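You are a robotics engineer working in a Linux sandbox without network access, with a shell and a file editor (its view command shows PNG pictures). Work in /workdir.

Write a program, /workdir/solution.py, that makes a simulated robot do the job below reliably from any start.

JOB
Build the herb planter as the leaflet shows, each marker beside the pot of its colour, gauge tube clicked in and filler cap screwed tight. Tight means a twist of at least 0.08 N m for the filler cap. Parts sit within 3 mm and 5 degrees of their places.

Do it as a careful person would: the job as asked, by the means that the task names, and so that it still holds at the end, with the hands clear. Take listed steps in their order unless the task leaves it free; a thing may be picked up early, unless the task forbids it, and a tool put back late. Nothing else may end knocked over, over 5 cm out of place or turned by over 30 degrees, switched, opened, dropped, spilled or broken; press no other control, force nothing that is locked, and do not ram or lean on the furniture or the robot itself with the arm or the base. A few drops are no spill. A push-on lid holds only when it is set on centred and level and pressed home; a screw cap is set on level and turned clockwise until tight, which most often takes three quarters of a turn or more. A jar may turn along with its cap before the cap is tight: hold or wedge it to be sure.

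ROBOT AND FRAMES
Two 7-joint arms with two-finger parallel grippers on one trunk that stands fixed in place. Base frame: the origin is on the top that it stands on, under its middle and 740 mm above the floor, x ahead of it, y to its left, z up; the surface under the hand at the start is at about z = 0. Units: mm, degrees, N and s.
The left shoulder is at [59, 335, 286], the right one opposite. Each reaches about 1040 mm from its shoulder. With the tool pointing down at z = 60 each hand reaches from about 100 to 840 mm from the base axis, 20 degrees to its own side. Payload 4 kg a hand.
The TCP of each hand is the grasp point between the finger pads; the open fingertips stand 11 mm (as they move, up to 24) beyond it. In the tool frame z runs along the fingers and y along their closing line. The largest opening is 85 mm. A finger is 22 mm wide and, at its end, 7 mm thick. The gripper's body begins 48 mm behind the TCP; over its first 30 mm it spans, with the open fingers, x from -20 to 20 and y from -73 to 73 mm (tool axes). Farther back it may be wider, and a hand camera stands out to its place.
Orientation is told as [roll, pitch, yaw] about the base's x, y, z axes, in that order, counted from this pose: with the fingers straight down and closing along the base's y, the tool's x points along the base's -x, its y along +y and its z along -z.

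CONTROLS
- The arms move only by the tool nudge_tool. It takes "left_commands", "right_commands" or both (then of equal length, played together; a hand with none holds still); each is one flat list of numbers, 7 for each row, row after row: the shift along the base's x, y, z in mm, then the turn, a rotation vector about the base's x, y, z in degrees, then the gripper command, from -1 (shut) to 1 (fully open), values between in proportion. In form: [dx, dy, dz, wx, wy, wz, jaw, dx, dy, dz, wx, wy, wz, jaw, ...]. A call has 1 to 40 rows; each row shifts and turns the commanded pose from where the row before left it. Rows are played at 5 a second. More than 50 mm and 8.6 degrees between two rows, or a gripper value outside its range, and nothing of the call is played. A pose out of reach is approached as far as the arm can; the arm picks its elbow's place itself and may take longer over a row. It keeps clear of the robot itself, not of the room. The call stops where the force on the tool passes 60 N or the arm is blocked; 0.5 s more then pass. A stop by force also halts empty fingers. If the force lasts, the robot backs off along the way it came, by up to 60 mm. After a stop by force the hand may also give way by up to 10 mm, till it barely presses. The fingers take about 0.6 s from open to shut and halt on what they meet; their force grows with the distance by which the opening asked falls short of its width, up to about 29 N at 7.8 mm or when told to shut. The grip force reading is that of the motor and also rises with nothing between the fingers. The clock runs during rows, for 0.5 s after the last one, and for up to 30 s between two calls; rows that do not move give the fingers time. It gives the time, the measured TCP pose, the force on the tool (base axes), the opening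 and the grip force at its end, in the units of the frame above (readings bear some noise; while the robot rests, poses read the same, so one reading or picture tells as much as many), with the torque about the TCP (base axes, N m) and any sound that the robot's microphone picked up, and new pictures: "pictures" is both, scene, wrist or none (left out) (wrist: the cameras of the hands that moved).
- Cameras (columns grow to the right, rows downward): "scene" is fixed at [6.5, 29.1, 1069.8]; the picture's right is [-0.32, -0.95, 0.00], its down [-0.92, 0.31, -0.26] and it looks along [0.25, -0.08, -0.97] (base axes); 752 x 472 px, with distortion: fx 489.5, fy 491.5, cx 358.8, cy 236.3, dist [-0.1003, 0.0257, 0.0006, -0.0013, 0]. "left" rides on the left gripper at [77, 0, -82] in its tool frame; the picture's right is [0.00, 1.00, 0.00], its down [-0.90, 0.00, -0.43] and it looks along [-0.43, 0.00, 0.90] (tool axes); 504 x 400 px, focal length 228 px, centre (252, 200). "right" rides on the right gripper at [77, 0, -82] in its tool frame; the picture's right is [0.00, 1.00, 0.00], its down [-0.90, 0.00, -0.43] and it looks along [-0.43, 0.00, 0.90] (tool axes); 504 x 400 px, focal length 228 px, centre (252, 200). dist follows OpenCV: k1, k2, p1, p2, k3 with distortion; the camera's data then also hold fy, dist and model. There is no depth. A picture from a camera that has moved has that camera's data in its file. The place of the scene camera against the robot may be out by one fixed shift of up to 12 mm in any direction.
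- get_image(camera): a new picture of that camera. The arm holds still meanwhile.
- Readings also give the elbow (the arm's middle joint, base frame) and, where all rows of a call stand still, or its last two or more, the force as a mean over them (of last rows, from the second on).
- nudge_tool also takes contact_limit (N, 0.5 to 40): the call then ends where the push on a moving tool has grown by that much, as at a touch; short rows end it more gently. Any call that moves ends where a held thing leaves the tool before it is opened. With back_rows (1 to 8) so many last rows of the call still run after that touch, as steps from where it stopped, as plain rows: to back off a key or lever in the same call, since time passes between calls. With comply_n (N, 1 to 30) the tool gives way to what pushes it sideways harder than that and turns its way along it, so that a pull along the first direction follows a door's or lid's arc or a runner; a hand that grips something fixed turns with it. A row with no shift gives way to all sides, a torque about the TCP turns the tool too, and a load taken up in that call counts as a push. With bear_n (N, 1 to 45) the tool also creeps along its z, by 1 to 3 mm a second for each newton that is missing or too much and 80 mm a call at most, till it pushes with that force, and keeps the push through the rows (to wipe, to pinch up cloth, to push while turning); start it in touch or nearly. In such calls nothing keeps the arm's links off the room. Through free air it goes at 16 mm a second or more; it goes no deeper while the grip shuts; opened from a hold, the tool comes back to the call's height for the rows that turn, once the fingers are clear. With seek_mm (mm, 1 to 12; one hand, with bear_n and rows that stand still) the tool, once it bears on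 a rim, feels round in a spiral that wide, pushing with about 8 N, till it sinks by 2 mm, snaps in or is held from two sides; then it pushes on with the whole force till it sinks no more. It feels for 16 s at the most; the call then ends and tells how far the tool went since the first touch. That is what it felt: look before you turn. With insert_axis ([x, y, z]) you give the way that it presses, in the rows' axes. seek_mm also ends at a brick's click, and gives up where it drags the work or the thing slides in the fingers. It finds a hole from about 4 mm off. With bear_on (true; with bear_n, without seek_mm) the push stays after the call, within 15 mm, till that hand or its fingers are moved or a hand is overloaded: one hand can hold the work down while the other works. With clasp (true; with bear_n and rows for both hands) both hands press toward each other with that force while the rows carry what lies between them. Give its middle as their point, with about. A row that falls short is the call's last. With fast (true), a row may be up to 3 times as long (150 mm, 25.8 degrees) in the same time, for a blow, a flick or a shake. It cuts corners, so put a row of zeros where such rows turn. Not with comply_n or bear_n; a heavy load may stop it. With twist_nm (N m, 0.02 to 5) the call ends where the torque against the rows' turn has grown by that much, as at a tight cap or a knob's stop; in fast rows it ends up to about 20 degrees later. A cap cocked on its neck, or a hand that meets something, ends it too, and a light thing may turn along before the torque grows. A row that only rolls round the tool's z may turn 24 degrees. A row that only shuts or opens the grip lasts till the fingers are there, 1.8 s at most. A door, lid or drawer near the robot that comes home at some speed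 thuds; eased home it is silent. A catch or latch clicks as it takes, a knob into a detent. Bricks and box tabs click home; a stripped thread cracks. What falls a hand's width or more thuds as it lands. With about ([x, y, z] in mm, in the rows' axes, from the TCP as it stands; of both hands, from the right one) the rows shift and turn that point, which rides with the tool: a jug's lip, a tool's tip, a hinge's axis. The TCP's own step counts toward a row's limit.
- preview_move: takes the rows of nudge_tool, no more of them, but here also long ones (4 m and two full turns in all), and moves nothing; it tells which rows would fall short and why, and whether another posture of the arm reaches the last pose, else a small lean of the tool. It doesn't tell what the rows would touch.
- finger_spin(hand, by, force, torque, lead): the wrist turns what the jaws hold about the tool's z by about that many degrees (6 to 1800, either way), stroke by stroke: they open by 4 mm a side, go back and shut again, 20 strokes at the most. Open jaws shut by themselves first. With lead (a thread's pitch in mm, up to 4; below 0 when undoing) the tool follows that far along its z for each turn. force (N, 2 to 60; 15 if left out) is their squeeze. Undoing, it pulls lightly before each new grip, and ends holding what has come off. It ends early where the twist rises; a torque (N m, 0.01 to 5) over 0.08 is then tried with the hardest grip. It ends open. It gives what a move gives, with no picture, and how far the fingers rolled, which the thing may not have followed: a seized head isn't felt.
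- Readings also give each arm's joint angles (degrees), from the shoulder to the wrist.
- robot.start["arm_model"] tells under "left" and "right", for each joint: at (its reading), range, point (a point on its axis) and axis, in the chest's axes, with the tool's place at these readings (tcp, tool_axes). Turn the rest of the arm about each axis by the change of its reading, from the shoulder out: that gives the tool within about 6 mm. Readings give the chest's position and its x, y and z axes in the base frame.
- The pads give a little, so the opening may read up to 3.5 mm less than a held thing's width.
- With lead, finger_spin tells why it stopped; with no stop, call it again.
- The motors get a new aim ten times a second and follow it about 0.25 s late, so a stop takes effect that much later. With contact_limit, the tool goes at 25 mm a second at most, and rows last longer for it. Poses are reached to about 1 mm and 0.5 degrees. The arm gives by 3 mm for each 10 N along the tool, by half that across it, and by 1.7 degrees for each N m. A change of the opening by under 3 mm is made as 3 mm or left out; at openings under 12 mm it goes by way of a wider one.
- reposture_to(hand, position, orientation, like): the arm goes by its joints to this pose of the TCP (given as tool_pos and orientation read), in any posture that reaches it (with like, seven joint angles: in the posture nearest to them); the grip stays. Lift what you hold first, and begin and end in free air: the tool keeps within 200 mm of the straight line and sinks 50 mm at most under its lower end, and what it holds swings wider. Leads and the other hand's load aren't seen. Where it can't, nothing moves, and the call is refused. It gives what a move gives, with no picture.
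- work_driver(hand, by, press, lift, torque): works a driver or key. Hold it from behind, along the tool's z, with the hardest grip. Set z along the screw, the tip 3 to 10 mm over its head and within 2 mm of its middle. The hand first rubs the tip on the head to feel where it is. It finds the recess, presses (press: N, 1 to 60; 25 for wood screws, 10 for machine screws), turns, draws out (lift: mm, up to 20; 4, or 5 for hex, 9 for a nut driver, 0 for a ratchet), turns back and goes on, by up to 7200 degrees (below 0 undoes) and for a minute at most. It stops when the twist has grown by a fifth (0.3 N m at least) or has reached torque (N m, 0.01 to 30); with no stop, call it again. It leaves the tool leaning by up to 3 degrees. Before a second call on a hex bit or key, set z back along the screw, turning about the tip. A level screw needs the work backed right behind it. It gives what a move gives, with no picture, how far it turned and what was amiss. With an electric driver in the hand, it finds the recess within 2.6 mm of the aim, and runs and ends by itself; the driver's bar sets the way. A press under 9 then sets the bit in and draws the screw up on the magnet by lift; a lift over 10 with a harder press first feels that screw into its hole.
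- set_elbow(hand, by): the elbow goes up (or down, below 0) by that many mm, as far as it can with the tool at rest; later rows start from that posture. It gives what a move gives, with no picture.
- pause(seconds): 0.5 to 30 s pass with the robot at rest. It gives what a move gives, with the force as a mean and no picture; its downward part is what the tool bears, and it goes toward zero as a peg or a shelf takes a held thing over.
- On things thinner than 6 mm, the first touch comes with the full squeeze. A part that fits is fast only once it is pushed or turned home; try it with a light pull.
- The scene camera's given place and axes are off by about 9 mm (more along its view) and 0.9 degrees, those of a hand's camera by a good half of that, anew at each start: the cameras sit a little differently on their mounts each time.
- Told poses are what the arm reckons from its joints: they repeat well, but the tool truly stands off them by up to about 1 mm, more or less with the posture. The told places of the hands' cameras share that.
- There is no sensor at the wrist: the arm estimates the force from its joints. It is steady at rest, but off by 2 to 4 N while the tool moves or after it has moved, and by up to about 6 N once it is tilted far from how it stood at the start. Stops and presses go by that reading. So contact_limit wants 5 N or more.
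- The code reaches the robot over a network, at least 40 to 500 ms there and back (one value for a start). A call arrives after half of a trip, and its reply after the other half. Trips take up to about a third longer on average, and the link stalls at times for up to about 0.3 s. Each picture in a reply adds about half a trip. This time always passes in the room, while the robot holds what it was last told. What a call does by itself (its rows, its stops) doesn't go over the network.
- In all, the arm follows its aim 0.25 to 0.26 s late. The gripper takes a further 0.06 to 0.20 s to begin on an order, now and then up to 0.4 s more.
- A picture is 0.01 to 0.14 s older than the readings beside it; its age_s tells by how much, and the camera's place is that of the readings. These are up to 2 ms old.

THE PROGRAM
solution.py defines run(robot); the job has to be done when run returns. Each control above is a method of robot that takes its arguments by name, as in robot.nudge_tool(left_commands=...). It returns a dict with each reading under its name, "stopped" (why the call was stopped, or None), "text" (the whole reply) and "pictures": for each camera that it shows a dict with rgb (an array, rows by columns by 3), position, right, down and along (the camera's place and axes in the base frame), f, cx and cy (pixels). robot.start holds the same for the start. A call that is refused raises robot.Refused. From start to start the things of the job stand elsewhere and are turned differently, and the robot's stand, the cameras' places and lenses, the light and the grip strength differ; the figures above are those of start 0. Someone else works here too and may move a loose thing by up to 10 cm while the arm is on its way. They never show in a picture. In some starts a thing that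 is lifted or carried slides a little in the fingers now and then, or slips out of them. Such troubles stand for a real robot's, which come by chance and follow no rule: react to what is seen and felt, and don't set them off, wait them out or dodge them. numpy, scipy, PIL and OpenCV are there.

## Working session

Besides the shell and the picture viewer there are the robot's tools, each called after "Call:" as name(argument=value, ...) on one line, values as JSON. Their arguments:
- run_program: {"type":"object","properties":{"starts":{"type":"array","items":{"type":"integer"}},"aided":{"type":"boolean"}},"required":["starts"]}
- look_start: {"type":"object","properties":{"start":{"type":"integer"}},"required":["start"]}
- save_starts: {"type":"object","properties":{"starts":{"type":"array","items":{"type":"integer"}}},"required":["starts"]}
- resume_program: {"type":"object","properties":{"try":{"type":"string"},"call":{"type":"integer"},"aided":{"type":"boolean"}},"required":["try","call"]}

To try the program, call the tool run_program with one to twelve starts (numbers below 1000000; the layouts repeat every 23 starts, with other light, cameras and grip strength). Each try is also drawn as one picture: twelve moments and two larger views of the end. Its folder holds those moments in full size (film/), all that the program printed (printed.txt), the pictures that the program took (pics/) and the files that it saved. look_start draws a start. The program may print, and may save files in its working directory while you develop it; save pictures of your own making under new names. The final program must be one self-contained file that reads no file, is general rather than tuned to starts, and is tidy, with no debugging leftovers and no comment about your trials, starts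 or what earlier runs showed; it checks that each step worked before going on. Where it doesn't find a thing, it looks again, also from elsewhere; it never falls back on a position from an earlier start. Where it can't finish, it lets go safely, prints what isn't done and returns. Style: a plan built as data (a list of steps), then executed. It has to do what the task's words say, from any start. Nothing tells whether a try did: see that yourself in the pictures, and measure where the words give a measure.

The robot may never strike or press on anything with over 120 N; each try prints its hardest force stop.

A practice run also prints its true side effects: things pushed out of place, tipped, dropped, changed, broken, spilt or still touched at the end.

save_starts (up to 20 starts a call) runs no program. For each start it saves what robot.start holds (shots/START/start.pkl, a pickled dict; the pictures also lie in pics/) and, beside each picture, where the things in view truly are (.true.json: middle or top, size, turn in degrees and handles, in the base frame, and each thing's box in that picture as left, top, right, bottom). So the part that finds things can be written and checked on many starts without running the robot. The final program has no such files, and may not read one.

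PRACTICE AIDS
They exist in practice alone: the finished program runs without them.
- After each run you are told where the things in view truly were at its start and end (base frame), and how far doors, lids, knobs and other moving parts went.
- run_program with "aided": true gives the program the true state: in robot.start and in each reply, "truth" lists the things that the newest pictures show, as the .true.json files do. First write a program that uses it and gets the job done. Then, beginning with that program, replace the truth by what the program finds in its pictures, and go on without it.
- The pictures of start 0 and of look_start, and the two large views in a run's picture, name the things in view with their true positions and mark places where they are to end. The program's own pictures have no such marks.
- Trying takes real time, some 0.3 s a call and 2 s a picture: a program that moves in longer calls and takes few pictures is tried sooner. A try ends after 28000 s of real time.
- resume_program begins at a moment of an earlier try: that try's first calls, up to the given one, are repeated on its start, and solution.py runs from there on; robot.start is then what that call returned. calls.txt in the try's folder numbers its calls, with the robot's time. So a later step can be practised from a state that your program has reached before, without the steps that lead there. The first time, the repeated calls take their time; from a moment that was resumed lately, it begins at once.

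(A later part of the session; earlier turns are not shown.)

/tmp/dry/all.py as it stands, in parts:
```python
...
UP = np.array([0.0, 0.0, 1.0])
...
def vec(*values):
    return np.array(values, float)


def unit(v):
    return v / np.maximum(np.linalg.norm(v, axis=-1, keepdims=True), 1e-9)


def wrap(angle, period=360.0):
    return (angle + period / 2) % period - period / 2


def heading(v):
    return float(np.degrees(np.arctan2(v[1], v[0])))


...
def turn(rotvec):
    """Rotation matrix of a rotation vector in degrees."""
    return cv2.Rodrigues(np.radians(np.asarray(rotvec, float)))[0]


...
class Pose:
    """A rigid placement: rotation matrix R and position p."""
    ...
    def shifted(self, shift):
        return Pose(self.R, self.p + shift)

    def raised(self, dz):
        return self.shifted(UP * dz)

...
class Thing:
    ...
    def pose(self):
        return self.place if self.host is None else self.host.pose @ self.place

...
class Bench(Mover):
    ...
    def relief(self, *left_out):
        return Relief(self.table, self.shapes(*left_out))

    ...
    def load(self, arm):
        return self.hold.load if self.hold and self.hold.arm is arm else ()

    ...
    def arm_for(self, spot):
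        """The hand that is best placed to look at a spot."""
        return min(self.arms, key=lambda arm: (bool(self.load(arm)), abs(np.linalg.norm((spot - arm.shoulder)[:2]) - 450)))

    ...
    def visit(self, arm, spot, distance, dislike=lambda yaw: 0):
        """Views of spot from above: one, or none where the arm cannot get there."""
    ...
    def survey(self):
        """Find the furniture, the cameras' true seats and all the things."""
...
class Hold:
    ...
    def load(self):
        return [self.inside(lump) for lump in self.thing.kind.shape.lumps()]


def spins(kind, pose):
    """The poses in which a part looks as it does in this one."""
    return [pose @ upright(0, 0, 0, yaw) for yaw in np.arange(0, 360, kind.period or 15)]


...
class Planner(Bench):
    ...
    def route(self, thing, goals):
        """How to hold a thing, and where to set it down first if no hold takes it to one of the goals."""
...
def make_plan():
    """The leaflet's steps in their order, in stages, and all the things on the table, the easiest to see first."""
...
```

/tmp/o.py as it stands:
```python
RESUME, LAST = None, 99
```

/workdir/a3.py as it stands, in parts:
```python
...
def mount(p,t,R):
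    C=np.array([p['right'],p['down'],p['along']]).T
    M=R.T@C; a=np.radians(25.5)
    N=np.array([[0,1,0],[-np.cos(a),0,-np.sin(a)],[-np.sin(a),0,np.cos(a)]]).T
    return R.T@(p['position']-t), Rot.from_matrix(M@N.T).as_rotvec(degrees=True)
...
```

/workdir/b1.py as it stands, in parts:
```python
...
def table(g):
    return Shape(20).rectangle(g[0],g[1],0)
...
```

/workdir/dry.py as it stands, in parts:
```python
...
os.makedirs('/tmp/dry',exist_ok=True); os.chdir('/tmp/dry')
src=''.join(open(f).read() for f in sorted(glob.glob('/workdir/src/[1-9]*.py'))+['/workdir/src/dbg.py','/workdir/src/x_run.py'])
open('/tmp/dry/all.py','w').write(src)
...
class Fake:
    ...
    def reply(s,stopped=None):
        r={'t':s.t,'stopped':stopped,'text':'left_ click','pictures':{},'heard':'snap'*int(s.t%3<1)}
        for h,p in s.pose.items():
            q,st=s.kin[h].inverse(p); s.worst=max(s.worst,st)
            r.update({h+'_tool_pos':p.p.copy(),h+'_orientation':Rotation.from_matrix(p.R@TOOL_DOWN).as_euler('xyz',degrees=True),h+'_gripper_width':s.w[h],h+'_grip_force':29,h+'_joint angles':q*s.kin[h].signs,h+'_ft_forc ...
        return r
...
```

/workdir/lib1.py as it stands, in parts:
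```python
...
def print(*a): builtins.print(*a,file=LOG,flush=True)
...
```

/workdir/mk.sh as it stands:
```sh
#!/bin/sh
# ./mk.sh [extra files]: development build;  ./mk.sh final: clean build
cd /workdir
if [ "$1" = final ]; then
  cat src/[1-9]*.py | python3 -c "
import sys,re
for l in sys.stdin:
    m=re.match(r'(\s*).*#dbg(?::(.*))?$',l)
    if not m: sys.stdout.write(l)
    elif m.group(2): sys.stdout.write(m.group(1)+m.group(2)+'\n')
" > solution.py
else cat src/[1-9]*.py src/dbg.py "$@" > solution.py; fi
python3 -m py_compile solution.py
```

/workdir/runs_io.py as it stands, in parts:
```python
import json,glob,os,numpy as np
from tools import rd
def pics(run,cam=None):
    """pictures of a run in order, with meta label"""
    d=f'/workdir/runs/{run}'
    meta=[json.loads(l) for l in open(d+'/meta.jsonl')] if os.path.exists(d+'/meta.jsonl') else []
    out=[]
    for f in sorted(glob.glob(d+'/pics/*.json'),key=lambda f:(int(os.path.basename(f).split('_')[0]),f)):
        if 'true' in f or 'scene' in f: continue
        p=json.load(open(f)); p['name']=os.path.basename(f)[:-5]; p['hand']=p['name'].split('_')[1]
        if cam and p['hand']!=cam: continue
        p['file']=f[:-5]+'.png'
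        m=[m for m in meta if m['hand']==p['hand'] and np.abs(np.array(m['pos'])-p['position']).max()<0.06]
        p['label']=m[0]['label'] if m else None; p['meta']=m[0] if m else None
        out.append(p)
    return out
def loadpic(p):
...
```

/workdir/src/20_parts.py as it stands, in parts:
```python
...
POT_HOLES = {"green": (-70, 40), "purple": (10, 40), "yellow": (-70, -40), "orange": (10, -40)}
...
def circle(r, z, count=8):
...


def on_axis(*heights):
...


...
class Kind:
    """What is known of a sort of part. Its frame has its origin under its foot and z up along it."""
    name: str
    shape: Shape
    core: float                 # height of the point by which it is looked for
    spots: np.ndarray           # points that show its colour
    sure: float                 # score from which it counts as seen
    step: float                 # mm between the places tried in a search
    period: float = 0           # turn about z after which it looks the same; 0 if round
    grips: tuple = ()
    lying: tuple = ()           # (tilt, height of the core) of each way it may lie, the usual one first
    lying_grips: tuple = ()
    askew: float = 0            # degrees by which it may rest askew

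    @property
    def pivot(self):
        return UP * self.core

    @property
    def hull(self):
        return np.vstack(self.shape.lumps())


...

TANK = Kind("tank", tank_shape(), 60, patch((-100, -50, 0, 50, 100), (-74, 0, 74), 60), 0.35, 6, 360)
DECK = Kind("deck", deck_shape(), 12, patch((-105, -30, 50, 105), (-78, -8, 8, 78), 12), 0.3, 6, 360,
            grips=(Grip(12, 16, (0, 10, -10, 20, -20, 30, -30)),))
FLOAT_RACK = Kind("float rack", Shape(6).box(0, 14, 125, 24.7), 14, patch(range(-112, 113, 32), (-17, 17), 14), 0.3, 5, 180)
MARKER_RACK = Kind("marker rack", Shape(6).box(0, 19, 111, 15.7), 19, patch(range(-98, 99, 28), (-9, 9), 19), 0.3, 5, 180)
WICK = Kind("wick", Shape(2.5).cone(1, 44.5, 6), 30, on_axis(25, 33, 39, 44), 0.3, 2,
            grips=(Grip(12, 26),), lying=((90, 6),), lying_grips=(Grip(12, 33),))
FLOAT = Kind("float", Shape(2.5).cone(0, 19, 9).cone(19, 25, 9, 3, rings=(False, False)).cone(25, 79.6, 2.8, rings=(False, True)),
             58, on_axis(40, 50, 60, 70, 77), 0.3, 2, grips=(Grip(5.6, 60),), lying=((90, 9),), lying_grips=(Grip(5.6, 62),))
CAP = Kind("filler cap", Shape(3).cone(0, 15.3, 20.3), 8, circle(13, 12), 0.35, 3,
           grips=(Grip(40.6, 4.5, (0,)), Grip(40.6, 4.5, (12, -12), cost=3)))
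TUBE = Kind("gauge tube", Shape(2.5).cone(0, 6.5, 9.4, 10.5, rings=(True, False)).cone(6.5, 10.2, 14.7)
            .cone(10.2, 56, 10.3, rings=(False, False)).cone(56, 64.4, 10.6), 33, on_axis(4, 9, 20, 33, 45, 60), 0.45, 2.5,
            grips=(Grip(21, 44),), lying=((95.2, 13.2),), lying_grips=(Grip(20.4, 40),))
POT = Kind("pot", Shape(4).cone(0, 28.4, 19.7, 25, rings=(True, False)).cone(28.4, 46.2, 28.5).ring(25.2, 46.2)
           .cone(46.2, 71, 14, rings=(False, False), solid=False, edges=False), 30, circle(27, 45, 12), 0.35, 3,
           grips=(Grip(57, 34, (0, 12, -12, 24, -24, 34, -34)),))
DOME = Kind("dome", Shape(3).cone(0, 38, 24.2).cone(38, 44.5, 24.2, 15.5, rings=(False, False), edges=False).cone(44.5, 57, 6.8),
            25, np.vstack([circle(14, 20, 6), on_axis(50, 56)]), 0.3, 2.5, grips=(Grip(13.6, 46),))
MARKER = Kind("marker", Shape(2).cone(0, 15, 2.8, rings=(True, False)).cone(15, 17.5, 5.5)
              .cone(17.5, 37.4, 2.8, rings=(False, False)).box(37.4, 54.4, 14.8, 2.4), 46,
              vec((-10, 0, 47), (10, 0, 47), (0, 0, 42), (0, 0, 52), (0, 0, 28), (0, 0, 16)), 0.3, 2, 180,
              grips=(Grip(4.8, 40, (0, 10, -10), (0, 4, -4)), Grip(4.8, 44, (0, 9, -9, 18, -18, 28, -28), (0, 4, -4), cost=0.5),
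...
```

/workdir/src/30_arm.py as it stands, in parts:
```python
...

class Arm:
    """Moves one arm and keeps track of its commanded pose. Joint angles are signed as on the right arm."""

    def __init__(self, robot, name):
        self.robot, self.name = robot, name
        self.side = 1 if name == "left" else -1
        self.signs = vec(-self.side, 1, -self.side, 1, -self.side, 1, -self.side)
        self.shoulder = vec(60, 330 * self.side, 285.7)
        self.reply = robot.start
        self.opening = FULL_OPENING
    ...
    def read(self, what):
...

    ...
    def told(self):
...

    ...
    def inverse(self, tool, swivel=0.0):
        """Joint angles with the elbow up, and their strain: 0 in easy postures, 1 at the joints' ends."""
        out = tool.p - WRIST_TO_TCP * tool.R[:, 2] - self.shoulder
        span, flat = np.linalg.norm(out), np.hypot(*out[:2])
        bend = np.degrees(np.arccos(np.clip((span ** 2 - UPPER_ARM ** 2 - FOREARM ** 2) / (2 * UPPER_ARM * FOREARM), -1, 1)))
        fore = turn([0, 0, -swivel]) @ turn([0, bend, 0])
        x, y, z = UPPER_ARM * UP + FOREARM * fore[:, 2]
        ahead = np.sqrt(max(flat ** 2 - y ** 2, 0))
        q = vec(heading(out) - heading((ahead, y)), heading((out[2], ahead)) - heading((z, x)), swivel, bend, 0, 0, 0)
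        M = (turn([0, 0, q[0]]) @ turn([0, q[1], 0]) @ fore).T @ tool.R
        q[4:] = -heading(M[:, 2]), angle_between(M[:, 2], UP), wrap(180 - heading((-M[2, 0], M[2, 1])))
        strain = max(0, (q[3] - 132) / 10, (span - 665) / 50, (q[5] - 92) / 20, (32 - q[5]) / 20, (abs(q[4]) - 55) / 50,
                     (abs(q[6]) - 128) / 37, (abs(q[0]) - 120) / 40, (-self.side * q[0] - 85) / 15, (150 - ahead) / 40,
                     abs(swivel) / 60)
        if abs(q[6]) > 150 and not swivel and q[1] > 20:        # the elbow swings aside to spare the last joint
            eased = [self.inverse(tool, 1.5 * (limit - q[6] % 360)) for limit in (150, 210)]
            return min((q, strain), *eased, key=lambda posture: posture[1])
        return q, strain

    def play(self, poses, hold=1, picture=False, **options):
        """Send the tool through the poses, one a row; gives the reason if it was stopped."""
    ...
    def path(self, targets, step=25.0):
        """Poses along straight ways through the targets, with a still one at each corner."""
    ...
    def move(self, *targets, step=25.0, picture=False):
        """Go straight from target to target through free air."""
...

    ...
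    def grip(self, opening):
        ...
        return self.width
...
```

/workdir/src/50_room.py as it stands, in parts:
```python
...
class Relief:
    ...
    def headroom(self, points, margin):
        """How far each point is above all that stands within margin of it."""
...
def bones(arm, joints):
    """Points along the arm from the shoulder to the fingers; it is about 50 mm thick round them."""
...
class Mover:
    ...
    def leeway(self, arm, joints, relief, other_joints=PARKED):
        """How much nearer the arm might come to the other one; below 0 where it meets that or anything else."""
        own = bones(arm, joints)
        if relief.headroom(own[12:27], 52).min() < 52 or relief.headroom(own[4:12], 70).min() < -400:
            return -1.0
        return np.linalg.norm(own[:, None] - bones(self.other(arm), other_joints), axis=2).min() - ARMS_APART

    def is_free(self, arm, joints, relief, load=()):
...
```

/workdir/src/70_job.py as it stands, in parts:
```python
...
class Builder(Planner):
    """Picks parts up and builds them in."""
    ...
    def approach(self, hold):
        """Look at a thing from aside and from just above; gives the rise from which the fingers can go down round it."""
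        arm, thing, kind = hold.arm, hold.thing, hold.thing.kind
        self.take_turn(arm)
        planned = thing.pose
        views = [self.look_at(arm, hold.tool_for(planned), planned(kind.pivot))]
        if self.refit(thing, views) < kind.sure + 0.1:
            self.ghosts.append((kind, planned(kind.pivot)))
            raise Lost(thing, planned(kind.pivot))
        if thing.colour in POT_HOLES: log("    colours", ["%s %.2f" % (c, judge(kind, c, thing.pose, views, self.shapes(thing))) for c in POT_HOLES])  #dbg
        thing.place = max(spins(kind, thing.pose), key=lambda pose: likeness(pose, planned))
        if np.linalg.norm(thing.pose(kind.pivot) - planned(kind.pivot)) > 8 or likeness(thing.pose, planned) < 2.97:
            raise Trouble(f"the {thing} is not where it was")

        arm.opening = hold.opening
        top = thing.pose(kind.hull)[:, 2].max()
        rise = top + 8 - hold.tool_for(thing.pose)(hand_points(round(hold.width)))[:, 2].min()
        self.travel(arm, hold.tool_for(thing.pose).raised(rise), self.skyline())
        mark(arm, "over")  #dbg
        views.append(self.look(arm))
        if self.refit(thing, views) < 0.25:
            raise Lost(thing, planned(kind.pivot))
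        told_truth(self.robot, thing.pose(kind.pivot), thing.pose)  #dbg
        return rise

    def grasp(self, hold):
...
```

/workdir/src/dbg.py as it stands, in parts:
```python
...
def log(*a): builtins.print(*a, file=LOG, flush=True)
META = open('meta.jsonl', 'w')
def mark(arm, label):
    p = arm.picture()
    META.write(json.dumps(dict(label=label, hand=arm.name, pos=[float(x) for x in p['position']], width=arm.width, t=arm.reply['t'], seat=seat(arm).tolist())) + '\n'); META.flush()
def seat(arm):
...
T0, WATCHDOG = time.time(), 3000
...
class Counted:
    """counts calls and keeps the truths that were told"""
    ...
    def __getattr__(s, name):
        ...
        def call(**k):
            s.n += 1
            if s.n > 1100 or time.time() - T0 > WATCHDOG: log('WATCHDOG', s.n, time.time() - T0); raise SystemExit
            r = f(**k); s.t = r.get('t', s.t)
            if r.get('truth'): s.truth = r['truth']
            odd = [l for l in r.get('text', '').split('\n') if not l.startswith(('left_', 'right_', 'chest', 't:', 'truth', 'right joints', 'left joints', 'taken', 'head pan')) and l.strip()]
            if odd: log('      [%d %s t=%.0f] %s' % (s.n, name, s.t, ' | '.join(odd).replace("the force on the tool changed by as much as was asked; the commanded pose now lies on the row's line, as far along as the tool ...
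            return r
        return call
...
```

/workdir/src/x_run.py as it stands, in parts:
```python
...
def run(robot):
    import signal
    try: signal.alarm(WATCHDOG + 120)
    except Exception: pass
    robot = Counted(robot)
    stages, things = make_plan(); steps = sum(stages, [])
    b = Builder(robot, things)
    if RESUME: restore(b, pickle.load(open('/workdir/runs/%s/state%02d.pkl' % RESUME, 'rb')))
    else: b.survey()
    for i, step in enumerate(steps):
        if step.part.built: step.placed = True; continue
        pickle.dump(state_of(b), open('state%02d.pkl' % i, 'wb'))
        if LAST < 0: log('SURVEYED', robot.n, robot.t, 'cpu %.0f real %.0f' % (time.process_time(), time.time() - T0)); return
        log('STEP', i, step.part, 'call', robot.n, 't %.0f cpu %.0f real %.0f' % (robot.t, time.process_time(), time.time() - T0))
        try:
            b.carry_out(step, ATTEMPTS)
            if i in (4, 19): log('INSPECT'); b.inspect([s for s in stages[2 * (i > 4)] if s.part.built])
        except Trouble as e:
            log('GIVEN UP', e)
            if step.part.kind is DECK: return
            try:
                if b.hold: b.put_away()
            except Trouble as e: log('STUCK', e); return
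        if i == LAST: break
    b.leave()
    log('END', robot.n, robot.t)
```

```bash
cd /workdir && ls runs/019_start16 | grep -v '^ov' | head -40; grep -n "DROPPED" -B8 -A6 runs/019_start1[4-9]/log.txt | cut -c1-260 | head -90; python3 -c "
import json,glob
f=sorted(glob.glob('/workdir/shots/*/pics/*scene*.true.json'))[0]
d=json.load(open(f)); print(f); print(json.dumps(d)[:1800])"
```

```text
calls.txt
film
film.png
log.txt
meta.jsonl
pics
printed.txt
solution.py
state00.pkl
state01.pkl
state02.pkl
state03.pkl
state04.pkl
state05.pkl
state06.pkl
state07.pkl
state08.pkl
state09.pkl
state10.pkl
state11.pkl
state12.pkl
state13.pkl
state14.pkl
state15.pkl
state16.pkl
state17.pkl
state18.pkl
state19.pkl
runs/019_start16/log.txt-442-    refit orange marker 1 share 0.75 moved [ 0.2  0.2  0.3  0.1 -0.4 -0.7] z 0.5
runs/019_start16/log.txt-443-    colours ['green 0.00', 'purple 0.00', 'yellow 0.00', 'orange 0.75']
runs/019_start16/log.txt-444-    refit orange marker 2 share 0.72 moved [ 0.2  0.2  0.4  0.2 -0.5  0.2] z 0.9
runs/019_start16/log.txt-445-    shut on 4.8 39.2 left 0.5 [-0.5 -0.7  0.9  0.2 -0.1 -0. ]
runs/019_start16/log.txt-446-    in hand support 0.54 y 0.4 [-0.   0.  -0.5 -0.  -0.  -0. ]
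runs/019_start16/log.txt-447-    goal cost 1.29 rise 22 [-72.9  47.8   0.   69.7   0.   62.5 -17.3]
runs/019_start16/log.txt-448-      [405 nudge_tool t=1016] stopped in row 5 (left hand): the held thing left the tool; the commanded pose is now the measured one
runs/019_start16/log.txt-449-  TROUBLE the left arm was stopped: stopped in row 5 (left hand): the held thing left the tool; the commanded pose is now the measured one
runs/019_start16/log.txt:450:  DROPPED at [510.5 148.3 168.7]
runs/019_start16/log.txt-451-   gather orange marker 0.57 [509.5 151.3  -0.1] 82 0 | 0.27 [496.  119.5  -0.2] 94 0
runs/019_start16/log.txt-452-   direct cost 0.95
runs/019_start16/log.txt-453-   left at [509.5 151.3  -0.1] lean 0 opening 24.8 [-21.2  40.3   0.   97.6   0.   42.1 103.4]
runs/019_start16/log.txt-454-    refit orange marker 1 share 0.58 moved [-1.4  0.3  0.3  0.1 -0.8  0.2] z 0.2
runs/019_start16/log.txt-455-    colours ['green 0.00', 'purple 0.00', 'yellow 0.00', 'orange 0.58']
runs/019_start16/log.txt-456-    refit orange marker 2 share 0.43 moved [ 0.3  0.2 -0.1  0.2 -0.9  0.6] z 0.1
--
runs/019_start18/log.txt-449-   left at [470.3 -40.8   0.5] lean 0 opening 24.8 [-42.4  47.5   0.   81.1  -0.   51.4 -45.9]
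runs/019_start18/log.txt-450-    refit yellow marker 1 share 0.77 moved [ 0.2 -0.4  0.2 -0.4  0.1 -0.2] z 0.6
runs/019_start18/log.txt-451-    colours ['green 0.00', 'purple 0.00', 'yellow 0.77', 'orange 0.00']
runs/019_start18/log.txt-452-    refit yellow marker 2 share 0.74 moved [ 0.2  0.1  0.2  0.1 -0.2 -0.1] z 0.8
runs/019_start18/log.txt-453-    shut on 4.9 35.1 left 0.4 [-0.2 -0.5  0.3  0.1 -0.1  0.2]
runs/019_start18/log.txt-454-    in hand support 0.48 y 0.7 [ 0. -0.  1.  0. -0. -0.]
runs/019_start18/log.txt-455-      [537 nudge_tool t=1432] stopped in row 4 (left hand): the held thing left the tool; the commanded pose is now the measured one
runs/019_start18/log.txt-456-  TROUBLE the left arm was stopped: stopped in row 4 (left hand): the held thing left the tool; the commanded pose is now the measured one
runs/019_start18/log.txt:457:  DROPPED at [470.3 -44.4  88.8]
runs/019_start18/log.txt-458-   gather yellow marker 0.53 [475.6 -24.9  -0.1] -73 76 | 0.43 [460.1 -32.6  -0.2] 17 0
runs/019_start18/log.txt-459-   direct cost inf
runs/019_start18/log.txt-460-   stopover cost 5.98 [574.  340.1   6.7] yaw 0 tilt 94
runs/019_start18/log.txt-461-   left at [475.6 -24.9  -0.1] lean 10 opening 49.6 [-39.5  51.1   0.   83.1  10.7  51.8  49.8]
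runs/019_start18/log.txt-462-    refit yellow marker 1 share 0.49 moved [-0.3 -0.9 -1.2 -0.4 -0.7  0.1] z -1.2
runs/019_start18/log.txt-463-    colours ['green 0.00', 'purple 0.00', 'yellow 0.49', 'orange 0.00']
runs/019_start18/log.txt-464-    refit yellow marker 2 share 0.40 moved [ 0.2 -2.2  0.5 -1.8 -0.3  1.1] z -3.2
runs/019_start18/log.txt-465-    shut on 30.1 37.7 left 0.0 [ 0.7  1.   0.4 -0.   0.1  0.1]
runs/019_start18/log.txt-466-    in hand support 0.22 y -0.1 [-0.1  1.2 -0.3  1.2  0.1 -0. ]
runs/019_start18/log.txt-467-    goal cost 0.14 rise 7 [ -9.4  46.1   0.   95.  -14.2  37.6 110.5]
runs/019_start18/log.txt-468-      [553 nudge_tool t=1500] stopped in row 6 (left hand): the held thing left the tool; the commanded pose is now the measured one
runs/019_start18/log.txt-469-  TROUBLE the left arm was stopped: stopped in row 6 (left hand): the held thing left the tool; the commanded pose is now the measured one
runs/019_start18/log.txt:470:  DROPPED at [436.1 -36.1 161. ]
runs/019_start18/log.txt-471-   gather yellow marker 0.46 [465.7 -59.5  -0.3] -180 0 | 0.27 [506.8 -64.2   9.6] -93 84
runs/019_start18/log.txt-472-   direct cost 1.92
runs/019_start18/log.txt-473-   left at [465.7 -59.5  -0.3] lean 0 opening 24.8 [-43.6  48.6   0.   78.8   0.   52.6  43.7]
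runs/019_start18/log.txt-474-    refit yellow marker 1 share 0.22 moved [ 1.6 -1.4  0.1 -0.7 -0.   2.6] z -0.2
runs/019_start18/log.txt-475-  TROUBLE the yellow marker was not found
runs/019_start18/log.txt-476-   gather yellow marker 0.51 [496.6 -60.9  -0.3] 3 0 | 0.43 [469.8 -62.9  -0.4] 5 0
--
runs/019_start19/log.txt-288-    refit orange pot 1 share 0.84 moved [ 0.2 -0.5  0.2  0.  -0.   0. ] z 0.6
runs/019_start19/log.txt-289-    colours ['green 0.00', 'purple 0.00', 'yellow 0.00', 'orange 0.84']
runs/019_start19/log.txt-290-    refit orange pot 2 share 0.81 moved [-0.1  0.  -0.1  0.  -0.  -0. ] z 0.6
runs/019_start19/log.txt-291-    shut on 57.2 27.5 left 0.1 [ 0.1 -1.   0.7  0.2  0.1 -0.1]
runs/019_start19/log.txt-292-    in hand support 0.70 y -0.1 [-0.  -0.  -0.3  0.  -0.   0. ]
runs/019_start19/log.txt-293-    goal cost 1.32 rise 35 [ -74.4   43.2    0.    85.9  -14.5   45.6 -111. ]
runs/019_start19/log.txt-294-      [333 reposture_to t=842] heard: thud | stopped (left hand): the held thing left the tool; the commanded pose is now the measured one
runs/019_start19/log.txt-295-  TROUBLE the left arm was stopped: stopped (left hand): the held thing left the tool; the commanded pose is now the measured one
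runs/019_start19/log.txt:296:  DROPPED at [379.5  -1.8 168.6]
runs/019_start19/log.txt-297-   gather orange pot 0.15 [339.4  -6.4  -0.6] -0 0
runs/019_start19/log.txt-298-   gather orange pot 0.15 [339.3  -5.7   0.6] 0 0
runs/019_start19/log.txt-299-   gather orange pot 0.19 [338.8  -5.4  -0.2] 0 0
runs/019_start19/log.txt-300-   gather orange pot 0.20 [339.   -5.6  -2.2] 0 0
runs/019_start19/log.txt-301-   gather orange pot 0.18 [338.8  -7.6  -2.1] -0 0
runs/019_start19/log.txt-302-  TROUBLE the orange pot is nowhere to be seen
/workdir/shots/0/pics/000_scene.true.json
{"time_s": 0.0, "things": [{"name": "planter tank", "centre": [305.0, -188.0, 30.0], "size": [230.0, 176.0, 60.0], "yaw": -90.0, "tilt": 0, "foot_top_z": [0.0, 60.0], "box": [346, 149, 469, 257]}, {"name": "planter deck", "centre": [197.0, -535.0, 16.0], "size": [230.0, 176.0, 32.0], "yaw": 8.0, "tilt": 0, "foot_top_z": [0.0, 32.0], "box": [503, 147, 614, 233]}, {"name": "wick", "centre": [453.0, -386.0, 23.0], "size": [12.0, 12.0, 45.0], "yaw": -138.0, "tilt": 0, "foot_top_z": [0.0, 45.0], "box": [456, 118, 465, 131]}, {"name": "green herb pot", "centre": [358.0, -13.0, 36.0], "size": [58.0, 58.0, 71.0], "yaw": -30.0, "tilt": 0, "foot_top_z": [0.0, 71.0], "box": [312, 191, 338, 218]}, {"name": "clear dome", "centre": [221.0, 182.0, 29.0], "size": [49.0, 49.0, 57.0], "yaw": 4.0, "tilt": 0, "foot_top_z": [0.0, 57.0], "box": [247, 279, 272, 304]}, {"name": "green marker", "centre": [445.0, 70.0, 28.0], "size": [30.0, 11.0, 55.0], "yaw": -3.0, "tilt": 0, "foot_top_z": [0.0, 55.0], "box": [275, 173, 282, 189]}, {"name": "wick", "centre": [122.0, -226.0, 23.0], "size": [12.0, 12.0, 45.0], "yaw": -168.0, "tilt": 0, "foot_top_z": [0.0, 45.0], "box": [446, 269, 455, 278]}, {"name": "purple herb pot", "centre": [136.0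, 125.0, 36.0], "size": [58.0, 58.0, 71.0], "yaw": -27.0, "tilt": 0, "foot_top_z": [0.0, 71.0], "box": [281, 305, 309, 333]}, {"name": "clear dome", "centre": [380.0, 299.0, 29.0], "size": [49.0, 49.0, 57.0], "yaw": 30.0, "tilt": 0, "foot_top_z": [0.0, 57.0], "box": [179, 229, 204, 255]}, {"name": "purple marker", "centre": [467.0, 209.0, 33.0], "size": [30.0, 11.0, 55.0], "yaw": -90.0, "tilt": 0, "foot_top_z": [5.0, 60.0], "box": [209, 185, 223, 197]}, {"name": "wick", "centre": [364.0, -363.0, 23.0], "size": [12.0, 12.0, 45.0], "yaw": -104.0, "tilt": 0, "foot_top_
```

View /workdir/start0/pics/000_scene.png

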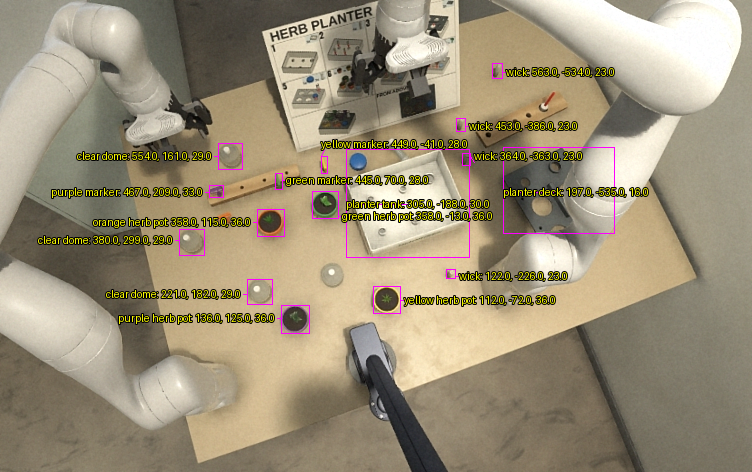

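```bash
cd /workdir && cat off.py | head -40; sed -n 1,40p runs/019_start15/log.txt | cut -c1-200 | grep -n "gather" | head -3; grep -n "blocked\|arm was stopped" -B6 runs/019_start15/log.txt | cut -c1-250 | head -40
```

```text
# offline access to the program's modules
from tools import *
from runs_io import *
import glob,os,sys,time
for _f in sorted(glob.glob('/workdir/src/[1-8]*.py')): exec(compile(open(_f).read(),_f,'exec'))
np.set_printoptions(precision=2,suppress=True,linewidth=190)
class FakeArm:
    def __init__(s,name,corr=None):
        s.name=name; s.mount=MOUNT; s.calibrated=False; s.width=85.; s.tint=None
        if corr is not None: s.mount=MOUNT@Pose(turn(corr[3:]),corr[:3]); s.calibrated=True
def mkview(arm,p,width=None):
    if 'rgb' not in p: loadpic(p)
    arm.width=width if width is not None else (p.get('meta') or {}).get('width',85.)
    v=View(arm,p); v.p=p; return v
def seat(arm):
    d=MOUNT.inv()@arm.mount; return np.r_[d.p,rotvec_of(d.R)]
def show(v,items,k=2,gamma=.7,crop=None,mask=False,blockers=()):
    im=np.clip(255*(v.rgb/255.)**gamma,0,255).astype(np.uint8)
    if mask: im=im.copy(); im[cv2.morphologyEx(v.clear,cv2.MORPH_GRADIENT,np.ones((2,2),np.uint8))>0]=(0,255,0)
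    im=up(im,k); alluv=[]
    for shape,pose in items:
        P,n=seen_outline(shape,pose,v,blockers); uv=v.pixels(P[P[:,2]>20]); alluv.append(uv)
        for p in uv:
            if abs(p).max()<2000: cv2.circle(im,tuple(np.int32(((p+.5)*k-.5)*8)),6 if k<3 else 8,(255,0,0),-1,cv2.LINE_AA,3)
    if crop:
        uv=np.vstack(alluv); c=(uv.min(0)+uv.max(0))/2
        im=cv2.getRectSubPix(im,(int(crop*k),int(crop*k)),tuple(((c+.5)*k).astype(float)))
    return im
def LP(run,n): return pickle.load(open(f'/workdir/runs/{run}/{n}.pkl','rb'))
def truth_of(run):
    f=f'/workdir/runs/{run}/truth.json'
    return json.load(open(f)) if os.path.exists(f) else truth(int(run.split('start')[1]))
def calibrated(run):
    tk=[t for t in truth_of(run) if t['name']=='planter tank'][0]
    T0=upright(*tk['centre'][:2],0,tk['yaw']); out=[]; arms={}
    for h in ('right','left'):
        a=arms[h]=FakeArm(h); vs=[mkview(a,p,85.) for p in pics(run,h) if p['label']]
        cv=[v for v in vs if v.p['label']=='calib']
        cv=[v for v in vs if v.p['label'] in ('calib','survey')]
        a.T=calibrate(a,TANK.shape,T0,cv); a.calibrated=True; a.T=calibrate(a,TANK.shape,a.T,cv); out+=vs
1:   gather tank 0.64 [ 243.9 -173.3   -4.8] 10 0 | 0.45 [ 184.6 -183.1   -5.4] -170 0
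4:   gather tank 0.71 [ 241.8 -173.3    0. ] 10 0 | 0.41 [ 185.7 -183.3   -0.2] -170 0
5:   gather deck 0.84 [ 271.7 -534.3   -0.2] -23 0 | 0.43 [ 216.2 -510.6   -0.2] 157 0
189-    check filler cap 1 share 0.68 judge 0.68 [-0.  -0.  -0.6 -0.2 -0.3  0. ]
190-STEP 7 gauge tube call 207 t 578 cpu 81 real 1066
191-   direct cost 3.70
192-   right at [ 451.  -287.9   16. ] lean 50 opening 40.4 [ -41.2   54.4    0.   138.5  -99.5   50.9 -163.4]
193-    refit gauge tube 1 share 0.62 moved [ 0.1 -0.3 -0.2  0.   0.  -0. ] z 15.7
194-    refit gauge tube 2 share 0.59 moved [ 0.1  0.1  0.1  0.  -0.7  0.1] z 15.8
195:      [213 nudge_tool t=601] the right upper arm leant on something, up to 194 N | hardest press of base, trunk or arm so far: 193 N | stops so far: 1 | stopped in row 12 (right hand): the arm was blocked (upper arm on something outside); the com
196-  TROUBLE the fingers met something beside the gauge tube
197-   direct cost 5.75
198-   right at [ 451.2 -287.9   15.8] lean 50 opening 40.4 [ -41.1   54.5    0.   139.  -100.7   51.2 -162.5]
199:      [214 nudge_tool t=604] the right upper arm leant on something, up to 258 N | hardest press of base, trunk or arm so far: 256 N | stops so far: 2 | stopped in row 2 (right hand): the arm was blocked (upper arm on something outside); the comm
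200:  TROUBLE the right arm was stopped: stopped in row 2 (right hand): the arm was blocked (upper arm on something outside); the commanded pose is now the measured one
201-   direct cost 7.74
202-   right at [ 451.2 -287.9   15.8] lean 50 opening 40.4 [ -41.1   54.5    0.   139.  -100.7   51.2 -162.5]
203:      [215 nudge_tool t=606] the right upper arm leant on something, up to 218 N | hardest press of base, trunk or arm so far: 256 N | stops so far: 3 | stopped in row 2 (right hand): the arm was blocked (upper arm on something outside); the comm
204:  TROUBLE the right arm was stopped: stopped in row 2 (right hand): the arm was blocked (upper arm on something outside); the commanded pose is now the measured one
205-   direct cost 9.74
206-   right at [ 451.2 -287.9   15.8] lean 50 opening 40.4 [ -41.1   54.5    0.   139.  -100.7   51.2 -162.5]
207:      [216 nudge_tool t=608] the right upper arm leant on something, up to 240 N | hardest press of base, trunk or arm so far: 256 N | stops so far: 4 | stopped in row 2 (right hand): the arm was blocked (upper arm on something outside); the comm
208:  TROUBLE the right arm was stopped: stopped in row 2 (right hand): the arm was blocked (upper arm on something outside); the commanded pose is now the measured one
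209:GIVEN UP the right arm was stopped: stopped in row 2 (right hand): the arm was blocked (upper arm on something outside); the commanded pose is now the measured one
210-STEP 8 green pot call 216 t 608 cpu 82 real 1101
211-   direct cost 0.53
212-   left at [397.1  16.5   0.5] lean 0 opening 77.0 [-42.9  39.3   0.  102.6  -0.   38.   57.9]
213:      [217 nudge_tool t=610] the right upper arm leant on something, up to 175 N | hardest press of base, trunk or arm so far: 256 N | stops so far: 5 | stopped in row 2 (right hand): the arm was blocked (upper arm on something outside); the comm
214:  TROUBLE the right arm was stopped: stopped in row 2 (right hand): the arm was blocked (upper arm on something outside); the commanded pose is now the measured one
215-   direct cost 0.55
216-   left at [397.1  16.5   0.5] lean 0 opening 77.0 [-42.9  39.3   0.  102.6  -0.   38.   72.9]
217:      [218 nudge_tool t=612] the right upper arm leant on something, up to 166 N | hardest press of base, trunk or arm so far: 256 N | stops so far: 6 | stopped in row 2 (right hand): the arm was blocked (upper arm on something outside); the comm
218:  TROUBLE the right arm was stopped: stopped in row 2 (right hand): the arm was blocked (upper arm on something outside); the commanded pose is now the measured one
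219-   direct cost 0.56
220-   left at [397.1  16.5   0.5] lean 0 opening 77.0 [-42.9  39.3   0.  102.6  -0.   38.  -77.1]
221:      [219 nudge_tool t=614] the right upper arm leant on something, up to 159 N | hardest press of base, trunk or arm so far: 256 N | stops so far: 7 | stopped in row 2 (right hand): the arm was blocked (upper arm on something outside); the comm
222:  TROUBLE the right arm was stopped: stopped in row 2 (right hand): the arm was blocked (upper arm on something outside); the commanded pose is now the measured one
223-   direct cost 0.58
224-   left at [397.1  16.5   0.5] lean 0 opening 77.0 [-42.9  39.3   0.  102.6  -0.   38.   87.9]
225:      [220 nudge_tool t=615] the right upper arm leant on something, up to 142 N | hardest press of base, trunk or arm so far: 256 N | stops so far: 8 | stopped in row 2 (right hand): the arm was blocked (upper arm on something outside); the comm
226:  TROUBLE the right arm was stopped: stopped in row 2 (right hand): the arm was blocked (upper arm on something outside); the commanded pose is now the measured one
227:GIVEN UP the right arm was stopped: stopped in row 2 (right hand): the arm was blocked (upper arm on something outside); the commanded pose is now the measured one
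228-STEP 9 purple pot call 220 t 615 cpu 84 real 1112
```

```bash
cd /workdir && cp -r src old/src_ctx6 && python3 - <<'E'
import re
def sub(f,a,b,n=1):
    s=open(f).read(); assert s.count(a)>=1,(f,a); open(f,'w').write(s.replace(a,b) if n==0 else s.replace(a,b,n))
sub('src/30_arm.py','''class Arm:
    """Moves''','''def cramp(q):
    """How near the elbow's and the wrist's joints are to their ends: 0 well within them, 1 at them."""
    return max(0, (q[3] - 132) / 10, (abs(q[4]) - 55) / 50, (q[5] - 92) / 20, (32 - q[5]) / 20, (abs(q[6]) - 128) / 37)


class Arm:
    """Moves''')
sub('src/30_arm.py','''        strain = max(0, (q[3] - 132) / 10, (span - 665) / 50, (q[5] - 92) / 20, (32 - q[5]) / 20, (abs(q[4]) - 55) / 50,
                     (abs(q[6]) - 128) / 37, (abs(q[0]) - 120) / 40, (-self.side * q[0] - 85) / 15, (150 - ahead) / 40,
                     abs(swivel) / 60)
''','''        strain = max(cramp(q), (span - 665) / 50, (abs(q[0]) - 120) / 40, (-self.side * q[0] - 85) / 15, (150 - ahead) / 40,
                     abs(swivel) / 60)
''')
sub('src/50_room.py','''        own = bones(arm, joints)
        if relief.headroom(own[12:27], 52).min() < 52 or relief.headroom(own[4:12], 70).min() < -400:
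''','''        own = bones(arm, joints)
        elbow, wrist = own[8] - arm.shoulder, own[17] - arm.shoulder
        swivelled = [arm.shoulder + turn(unit(wrist) * way * (10 + 50 * min(cramp(joints), 1))) @ elbow for way in (-1, 1)]
        if relief.headroom(own[12:27], 52).min() < 52 or relief.headroom(np.vstack([own[4:12], swivelled]), 70).min() < -400:
''')
sub('src/50_room.py','''        """How much nearer the arm might come to the other one; below 0 where it meets that or anything else."""''','''        """How much nearer the arm might come to the other one; below 0 where it meets that or anything else.

        The more cramped its posture is, the farther the arm may swivel its elbow of its own accord.
        """''')
# close-look thresholds
sub('src/20_parts.py','''    sure: float                 # score from which it counts as seen
''','''    sure: float                 # score from which it counts as seen
    plain: float                # share of its edges that a close look at it shows at least
''')
for a,b in (('(-74, 0, 74), 60), 0.35, 6','(-74, 0, 74), 60), 0.35, 0.42, 6'),('(-78, -8, 8, 78), 12), 0.3, 6','(-78, -8, 8, 78), 12), 0.3, 0.45, 6'),
 ('(-17, 17), 14), 0.3, 5','(-17, 17), 14), 0.3, 0.3, 5'),('(-9, 9), 19), 0.3, 5','(-9, 9), 19), 0.3, 0.3, 5'),('39, 44), 0.3, 2','39, 44), 0.3, 0.36, 2'),
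 ('70, 77), 0.3, 2','70, 77), 0.3, 0.42, 2'),('circle(13, 12), 0.35, 3','circle(13, 12), 0.35, 0.41, 3'),('45, 60), 0.45, 2.5','45, 60), 0.45, 0.3, 2.5'),
 ('circle(27, 45, 12), 0.35, 3','circle(27, 45, 12), 0.35, 0.48, 3'),('on_axis(50, 56)]), 0.3, 2.5','on_axis(50, 56)]), 0.3, 0.29, 2.5'),('(0, 0, 16)), 0.3, 2, 180','(0, 0, 16)), 0.3, 0.42, 2, 180')):
    sub('src/20_parts.py',a,b)
sub('src/70_job.py','< kind.sure + 0.1:','< kind.plain:')
sub('src/dbg.py','''            if r.get('truth'): s.truth = r['truth']
''','''            if r.get('truth'): s.truth = r['truth']
            if 'right_elbow' in r: JOINTS.write(json.dumps([s.n, name, s.t] + [[float(x) for x in r[h + '_' + w]] for h in ('right', 'left') for w in ('joint angles', 'elbow')]) + '\\n'); JOINTS.flush()
''')
sub('src/dbg.py','''META = open('meta.jsonl', 'w')
''','''META = open('meta.jsonl', 'w')
JOINTS = open('joints.jsonl', 'w')
''')
sub('src/dbg.py','''seat=seat(arm).tolist()))''','''seat=seat(arm).tolist(), n=arm.robot.n, truth=arm.robot.truth if label.startswith('drop') else None))''')
E
cat > src/x_drop.py <<'E'


def state_of(b):
    return dict(table=(b.table.R, b.table.p), leaflet=(b.leaflet.R, b.leaflet.p), n=b.robot.n,
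                arms=[(a.mount.R, a.mount.p, a.tint, a.opening) for a in b.arms],
                things=[(None if t.place is None else (t.place.R, t.place.p), b.things.index(t.host) if t.host else None, t.built) for t in b.things])
def restore(b, s):
    b.table, b.leaflet = Pose(*s['table']), Pose(*s['leaflet']); b.robot.n = s['n']
    for a, (R, p, tint, op) in zip(b.arms, s['arms']): a.mount, a.tint, a.calibrated, a.opening = Pose(R, p), tint, True, op
    for t, (pl, host, built) in zip(b.things, s['things']):
        t.place, t.host, t.built = None if pl is None else Pose(*pl), None if host is None else b.things[host], built
WATCHDOG = 2300
def run(robot):
    import signal
    try: signal.alarm(WATCHDOG + 120)
    except Exception: pass
    robot = Counted(robot)
    stages, things = make_plan(); steps = sum(stages, [])
    b = Builder(robot, things)
    if RESUME: restore(b, pickle.load(open('/workdir/runs/%s/state%02d.pkl' % RESUME, 'rb')))
    else: b.survey()
    pickle.dump(state_of(b), open('state00.pkl', 'wb'))
    rng = np.random.default_rng(int(abs(things[0].pose.p[0]) * 1000))
    for n, i in enumerate([16, 8, 12, 0, 4, 17, 9, 13, 7, 18, 6, 1, 10, 14, 19, 5]):
        step = steps[i]; thing = step.part
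        if time.time() - T0 > 1900: break
        log('STEP', i, thing, 'call', robot.n, 't %.0f cpu %.0f real %.0f' % (robot.t, time.process_time(), time.time() - T0))
        try:
            if thing.place is None: continue
            hold, _ = b.route(thing, spins(thing.kind, step.host.pose @ step.seat) if i < 6 else spins(thing.kind, things[0].pose @ steps[5].seat @ step.seat))
            was = thing.pose
            b.grasp(hold); arm = hold.arm
            h = rng.uniform(25, 115); spin = np.r_[rng.normal(size=2) * rng.choice([1, 8, 12]), 0]
            top = arm.aim.raised(h)
            top = Pose(turn(spin) @ top.R, top.p) if h > 45 else top
            arm.move(arm.aim.raised(24), step=8)
            arm.move(top)
            arm.opening = hold.width + 14
            drift = np.r_[rng.normal(size=2) * rng.choice([2, 15]), 50]
            arm.play(arm.path([top.shifted(drift)], 12), hold=3)
            b.hold = None; arm.aim = arm.told()
            arm.grip(0)
            spot, used = arm.told().p * (1, 1, 0), []
            log('   dropped from %.0f' % h, spin, drift, arm.reply.get('heard'))
            pickle.dump(dict(state_of(b), index=things.index(thing), spot=spot, was=(was.R, was.p)), open('drop%02d.pkl' % n, 'wb'))
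            arm = b.arm_for(spot)
            for distance in (300, 230, 300, 230):
                if b.visit(arm, spot, distance, lambda yaw: sum(max(0, 120 - abs(wrap(yaw - other))) for other in used) / 20): mark(arm, 'drop%02d' % n)
                used.append(heading(arm.aim.R[:, 1]) - 90)
            for t in robot.truth:
                if t['name'].split()[-1] == thing.kind.name.split()[-1] and (thing.colour not in POT_HOLES or thing.colour in t['name']) and np.hypot(*(vec(*t['centre']) - spot)[:2]) < 250:
                    log('   rests', t['name'], vec(*t['centre']) - spot, 'tilt', t.get('tilt'), 'yaw', t['yaw'], t.get('foot_top_z'))
        except (Trouble, robot.Refused) as e:
            log('GIVEN UP', e)
            if b.hold: b.hold.arm.grip(b.hold.width + 14); b.hold = None
    log('END', robot.n, robot.t)
E
sed -i 's#/workdir/src/x_run.py#/workdir/src/%s#; s#^src=.*#src="".join(open(f).read() for f in sorted(glob.glob("/workdir/src/[1-9]*.py"))+["/workdir/src/dbg.py","/workdir/src/"+os.environ.get("X","x_run.py")])#' dry.py
X=x_drop.py timeout 200 python3 dry.py 019_start15 019_start12; timeout 300 python3 dry.py 019_start15 019_start14 ; grep -A3 "STEP 7" /tmp/dry/019_start15.txt | cut -c1-200
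```

```text
019_start15 25s sim 879 strain 2.3 END 262 879.0952965948337 0.5 0.1 1.1 1.2 0.3 0.5 0.2 0.5 inf 0.7 0.1 0.6 1.1 0.4 0.2 1.1
019_start12 19s sim 863 strain 0.9 END 259 862.832180829651 2.4 0.1 1.1 1.5 0.7 0.5 0.8 1.1 inf 0.2 0.3 0.5 0.8 0.9 0.2 1.6
019_start15 25s sim 920 strain 0.7 END 390 920.3856954794751 1.2 0.1 2.4 1.0 0.3 1.1 1.7 inf 2.6 0.1 3.7 0.9 2.2 1.1 0.1 0.5 0.0 0.9 1.5 1.6 1.4
     STEP 6 filler cap  TROUBLE the hand has no room to turn the filler cap
019_start14 24s sim 920 strain 0.9 END 385 919.7443222630308 1.0 0.0 0.8 2.0 0.7 1.6 1.7 inf 2.7 0.1 4.1 0.1 1.9 0.8 2.1 0.2 0.5 1.9 1.5 1.9 1.9
     STEP 6 filler cap  TROUBLE the hand has no room to turn the filler cap
STEP 7 gauge tube call 180 t 380 cpu 5 real 5
   direct cost inf
   stopover cost 2.84 [ 335.2 -584.5   16.2] yaw 180 tilt 95
   right at [ 451.  -287.9   16. ] lean 10 opening 40.4 [  7.8  38.8   0.  114.4  11.8  34.8  32. ]
```

```bash
cd /workdir && sed -i "s/else None)) + '\\\\n'); META.flush()/else None), default=lambda o: np.asarray(o).tolist()) + '\\\\n'); META.flush()/" src/dbg.py && grep -n "META.write" src/dbg.py && echo 'RESUME, LAST = None, 99' > /tmp/o.py && ./mk.sh src/x_drop.py /tmp/o.py
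```

```text
11:    META.write(json.dumps(dict(label=label, hand=arm.name, pos=[float(x) for x in p['position']], width=arm.width, t=arm.reply['t'], seat=seat(arm).tolist(), n=arm.robot.n, truth=arm.robot.truth if label.startswith('drop') else None), default=lambda o: np.asarray(o).tolist()) + '\n'); META.flush()
```

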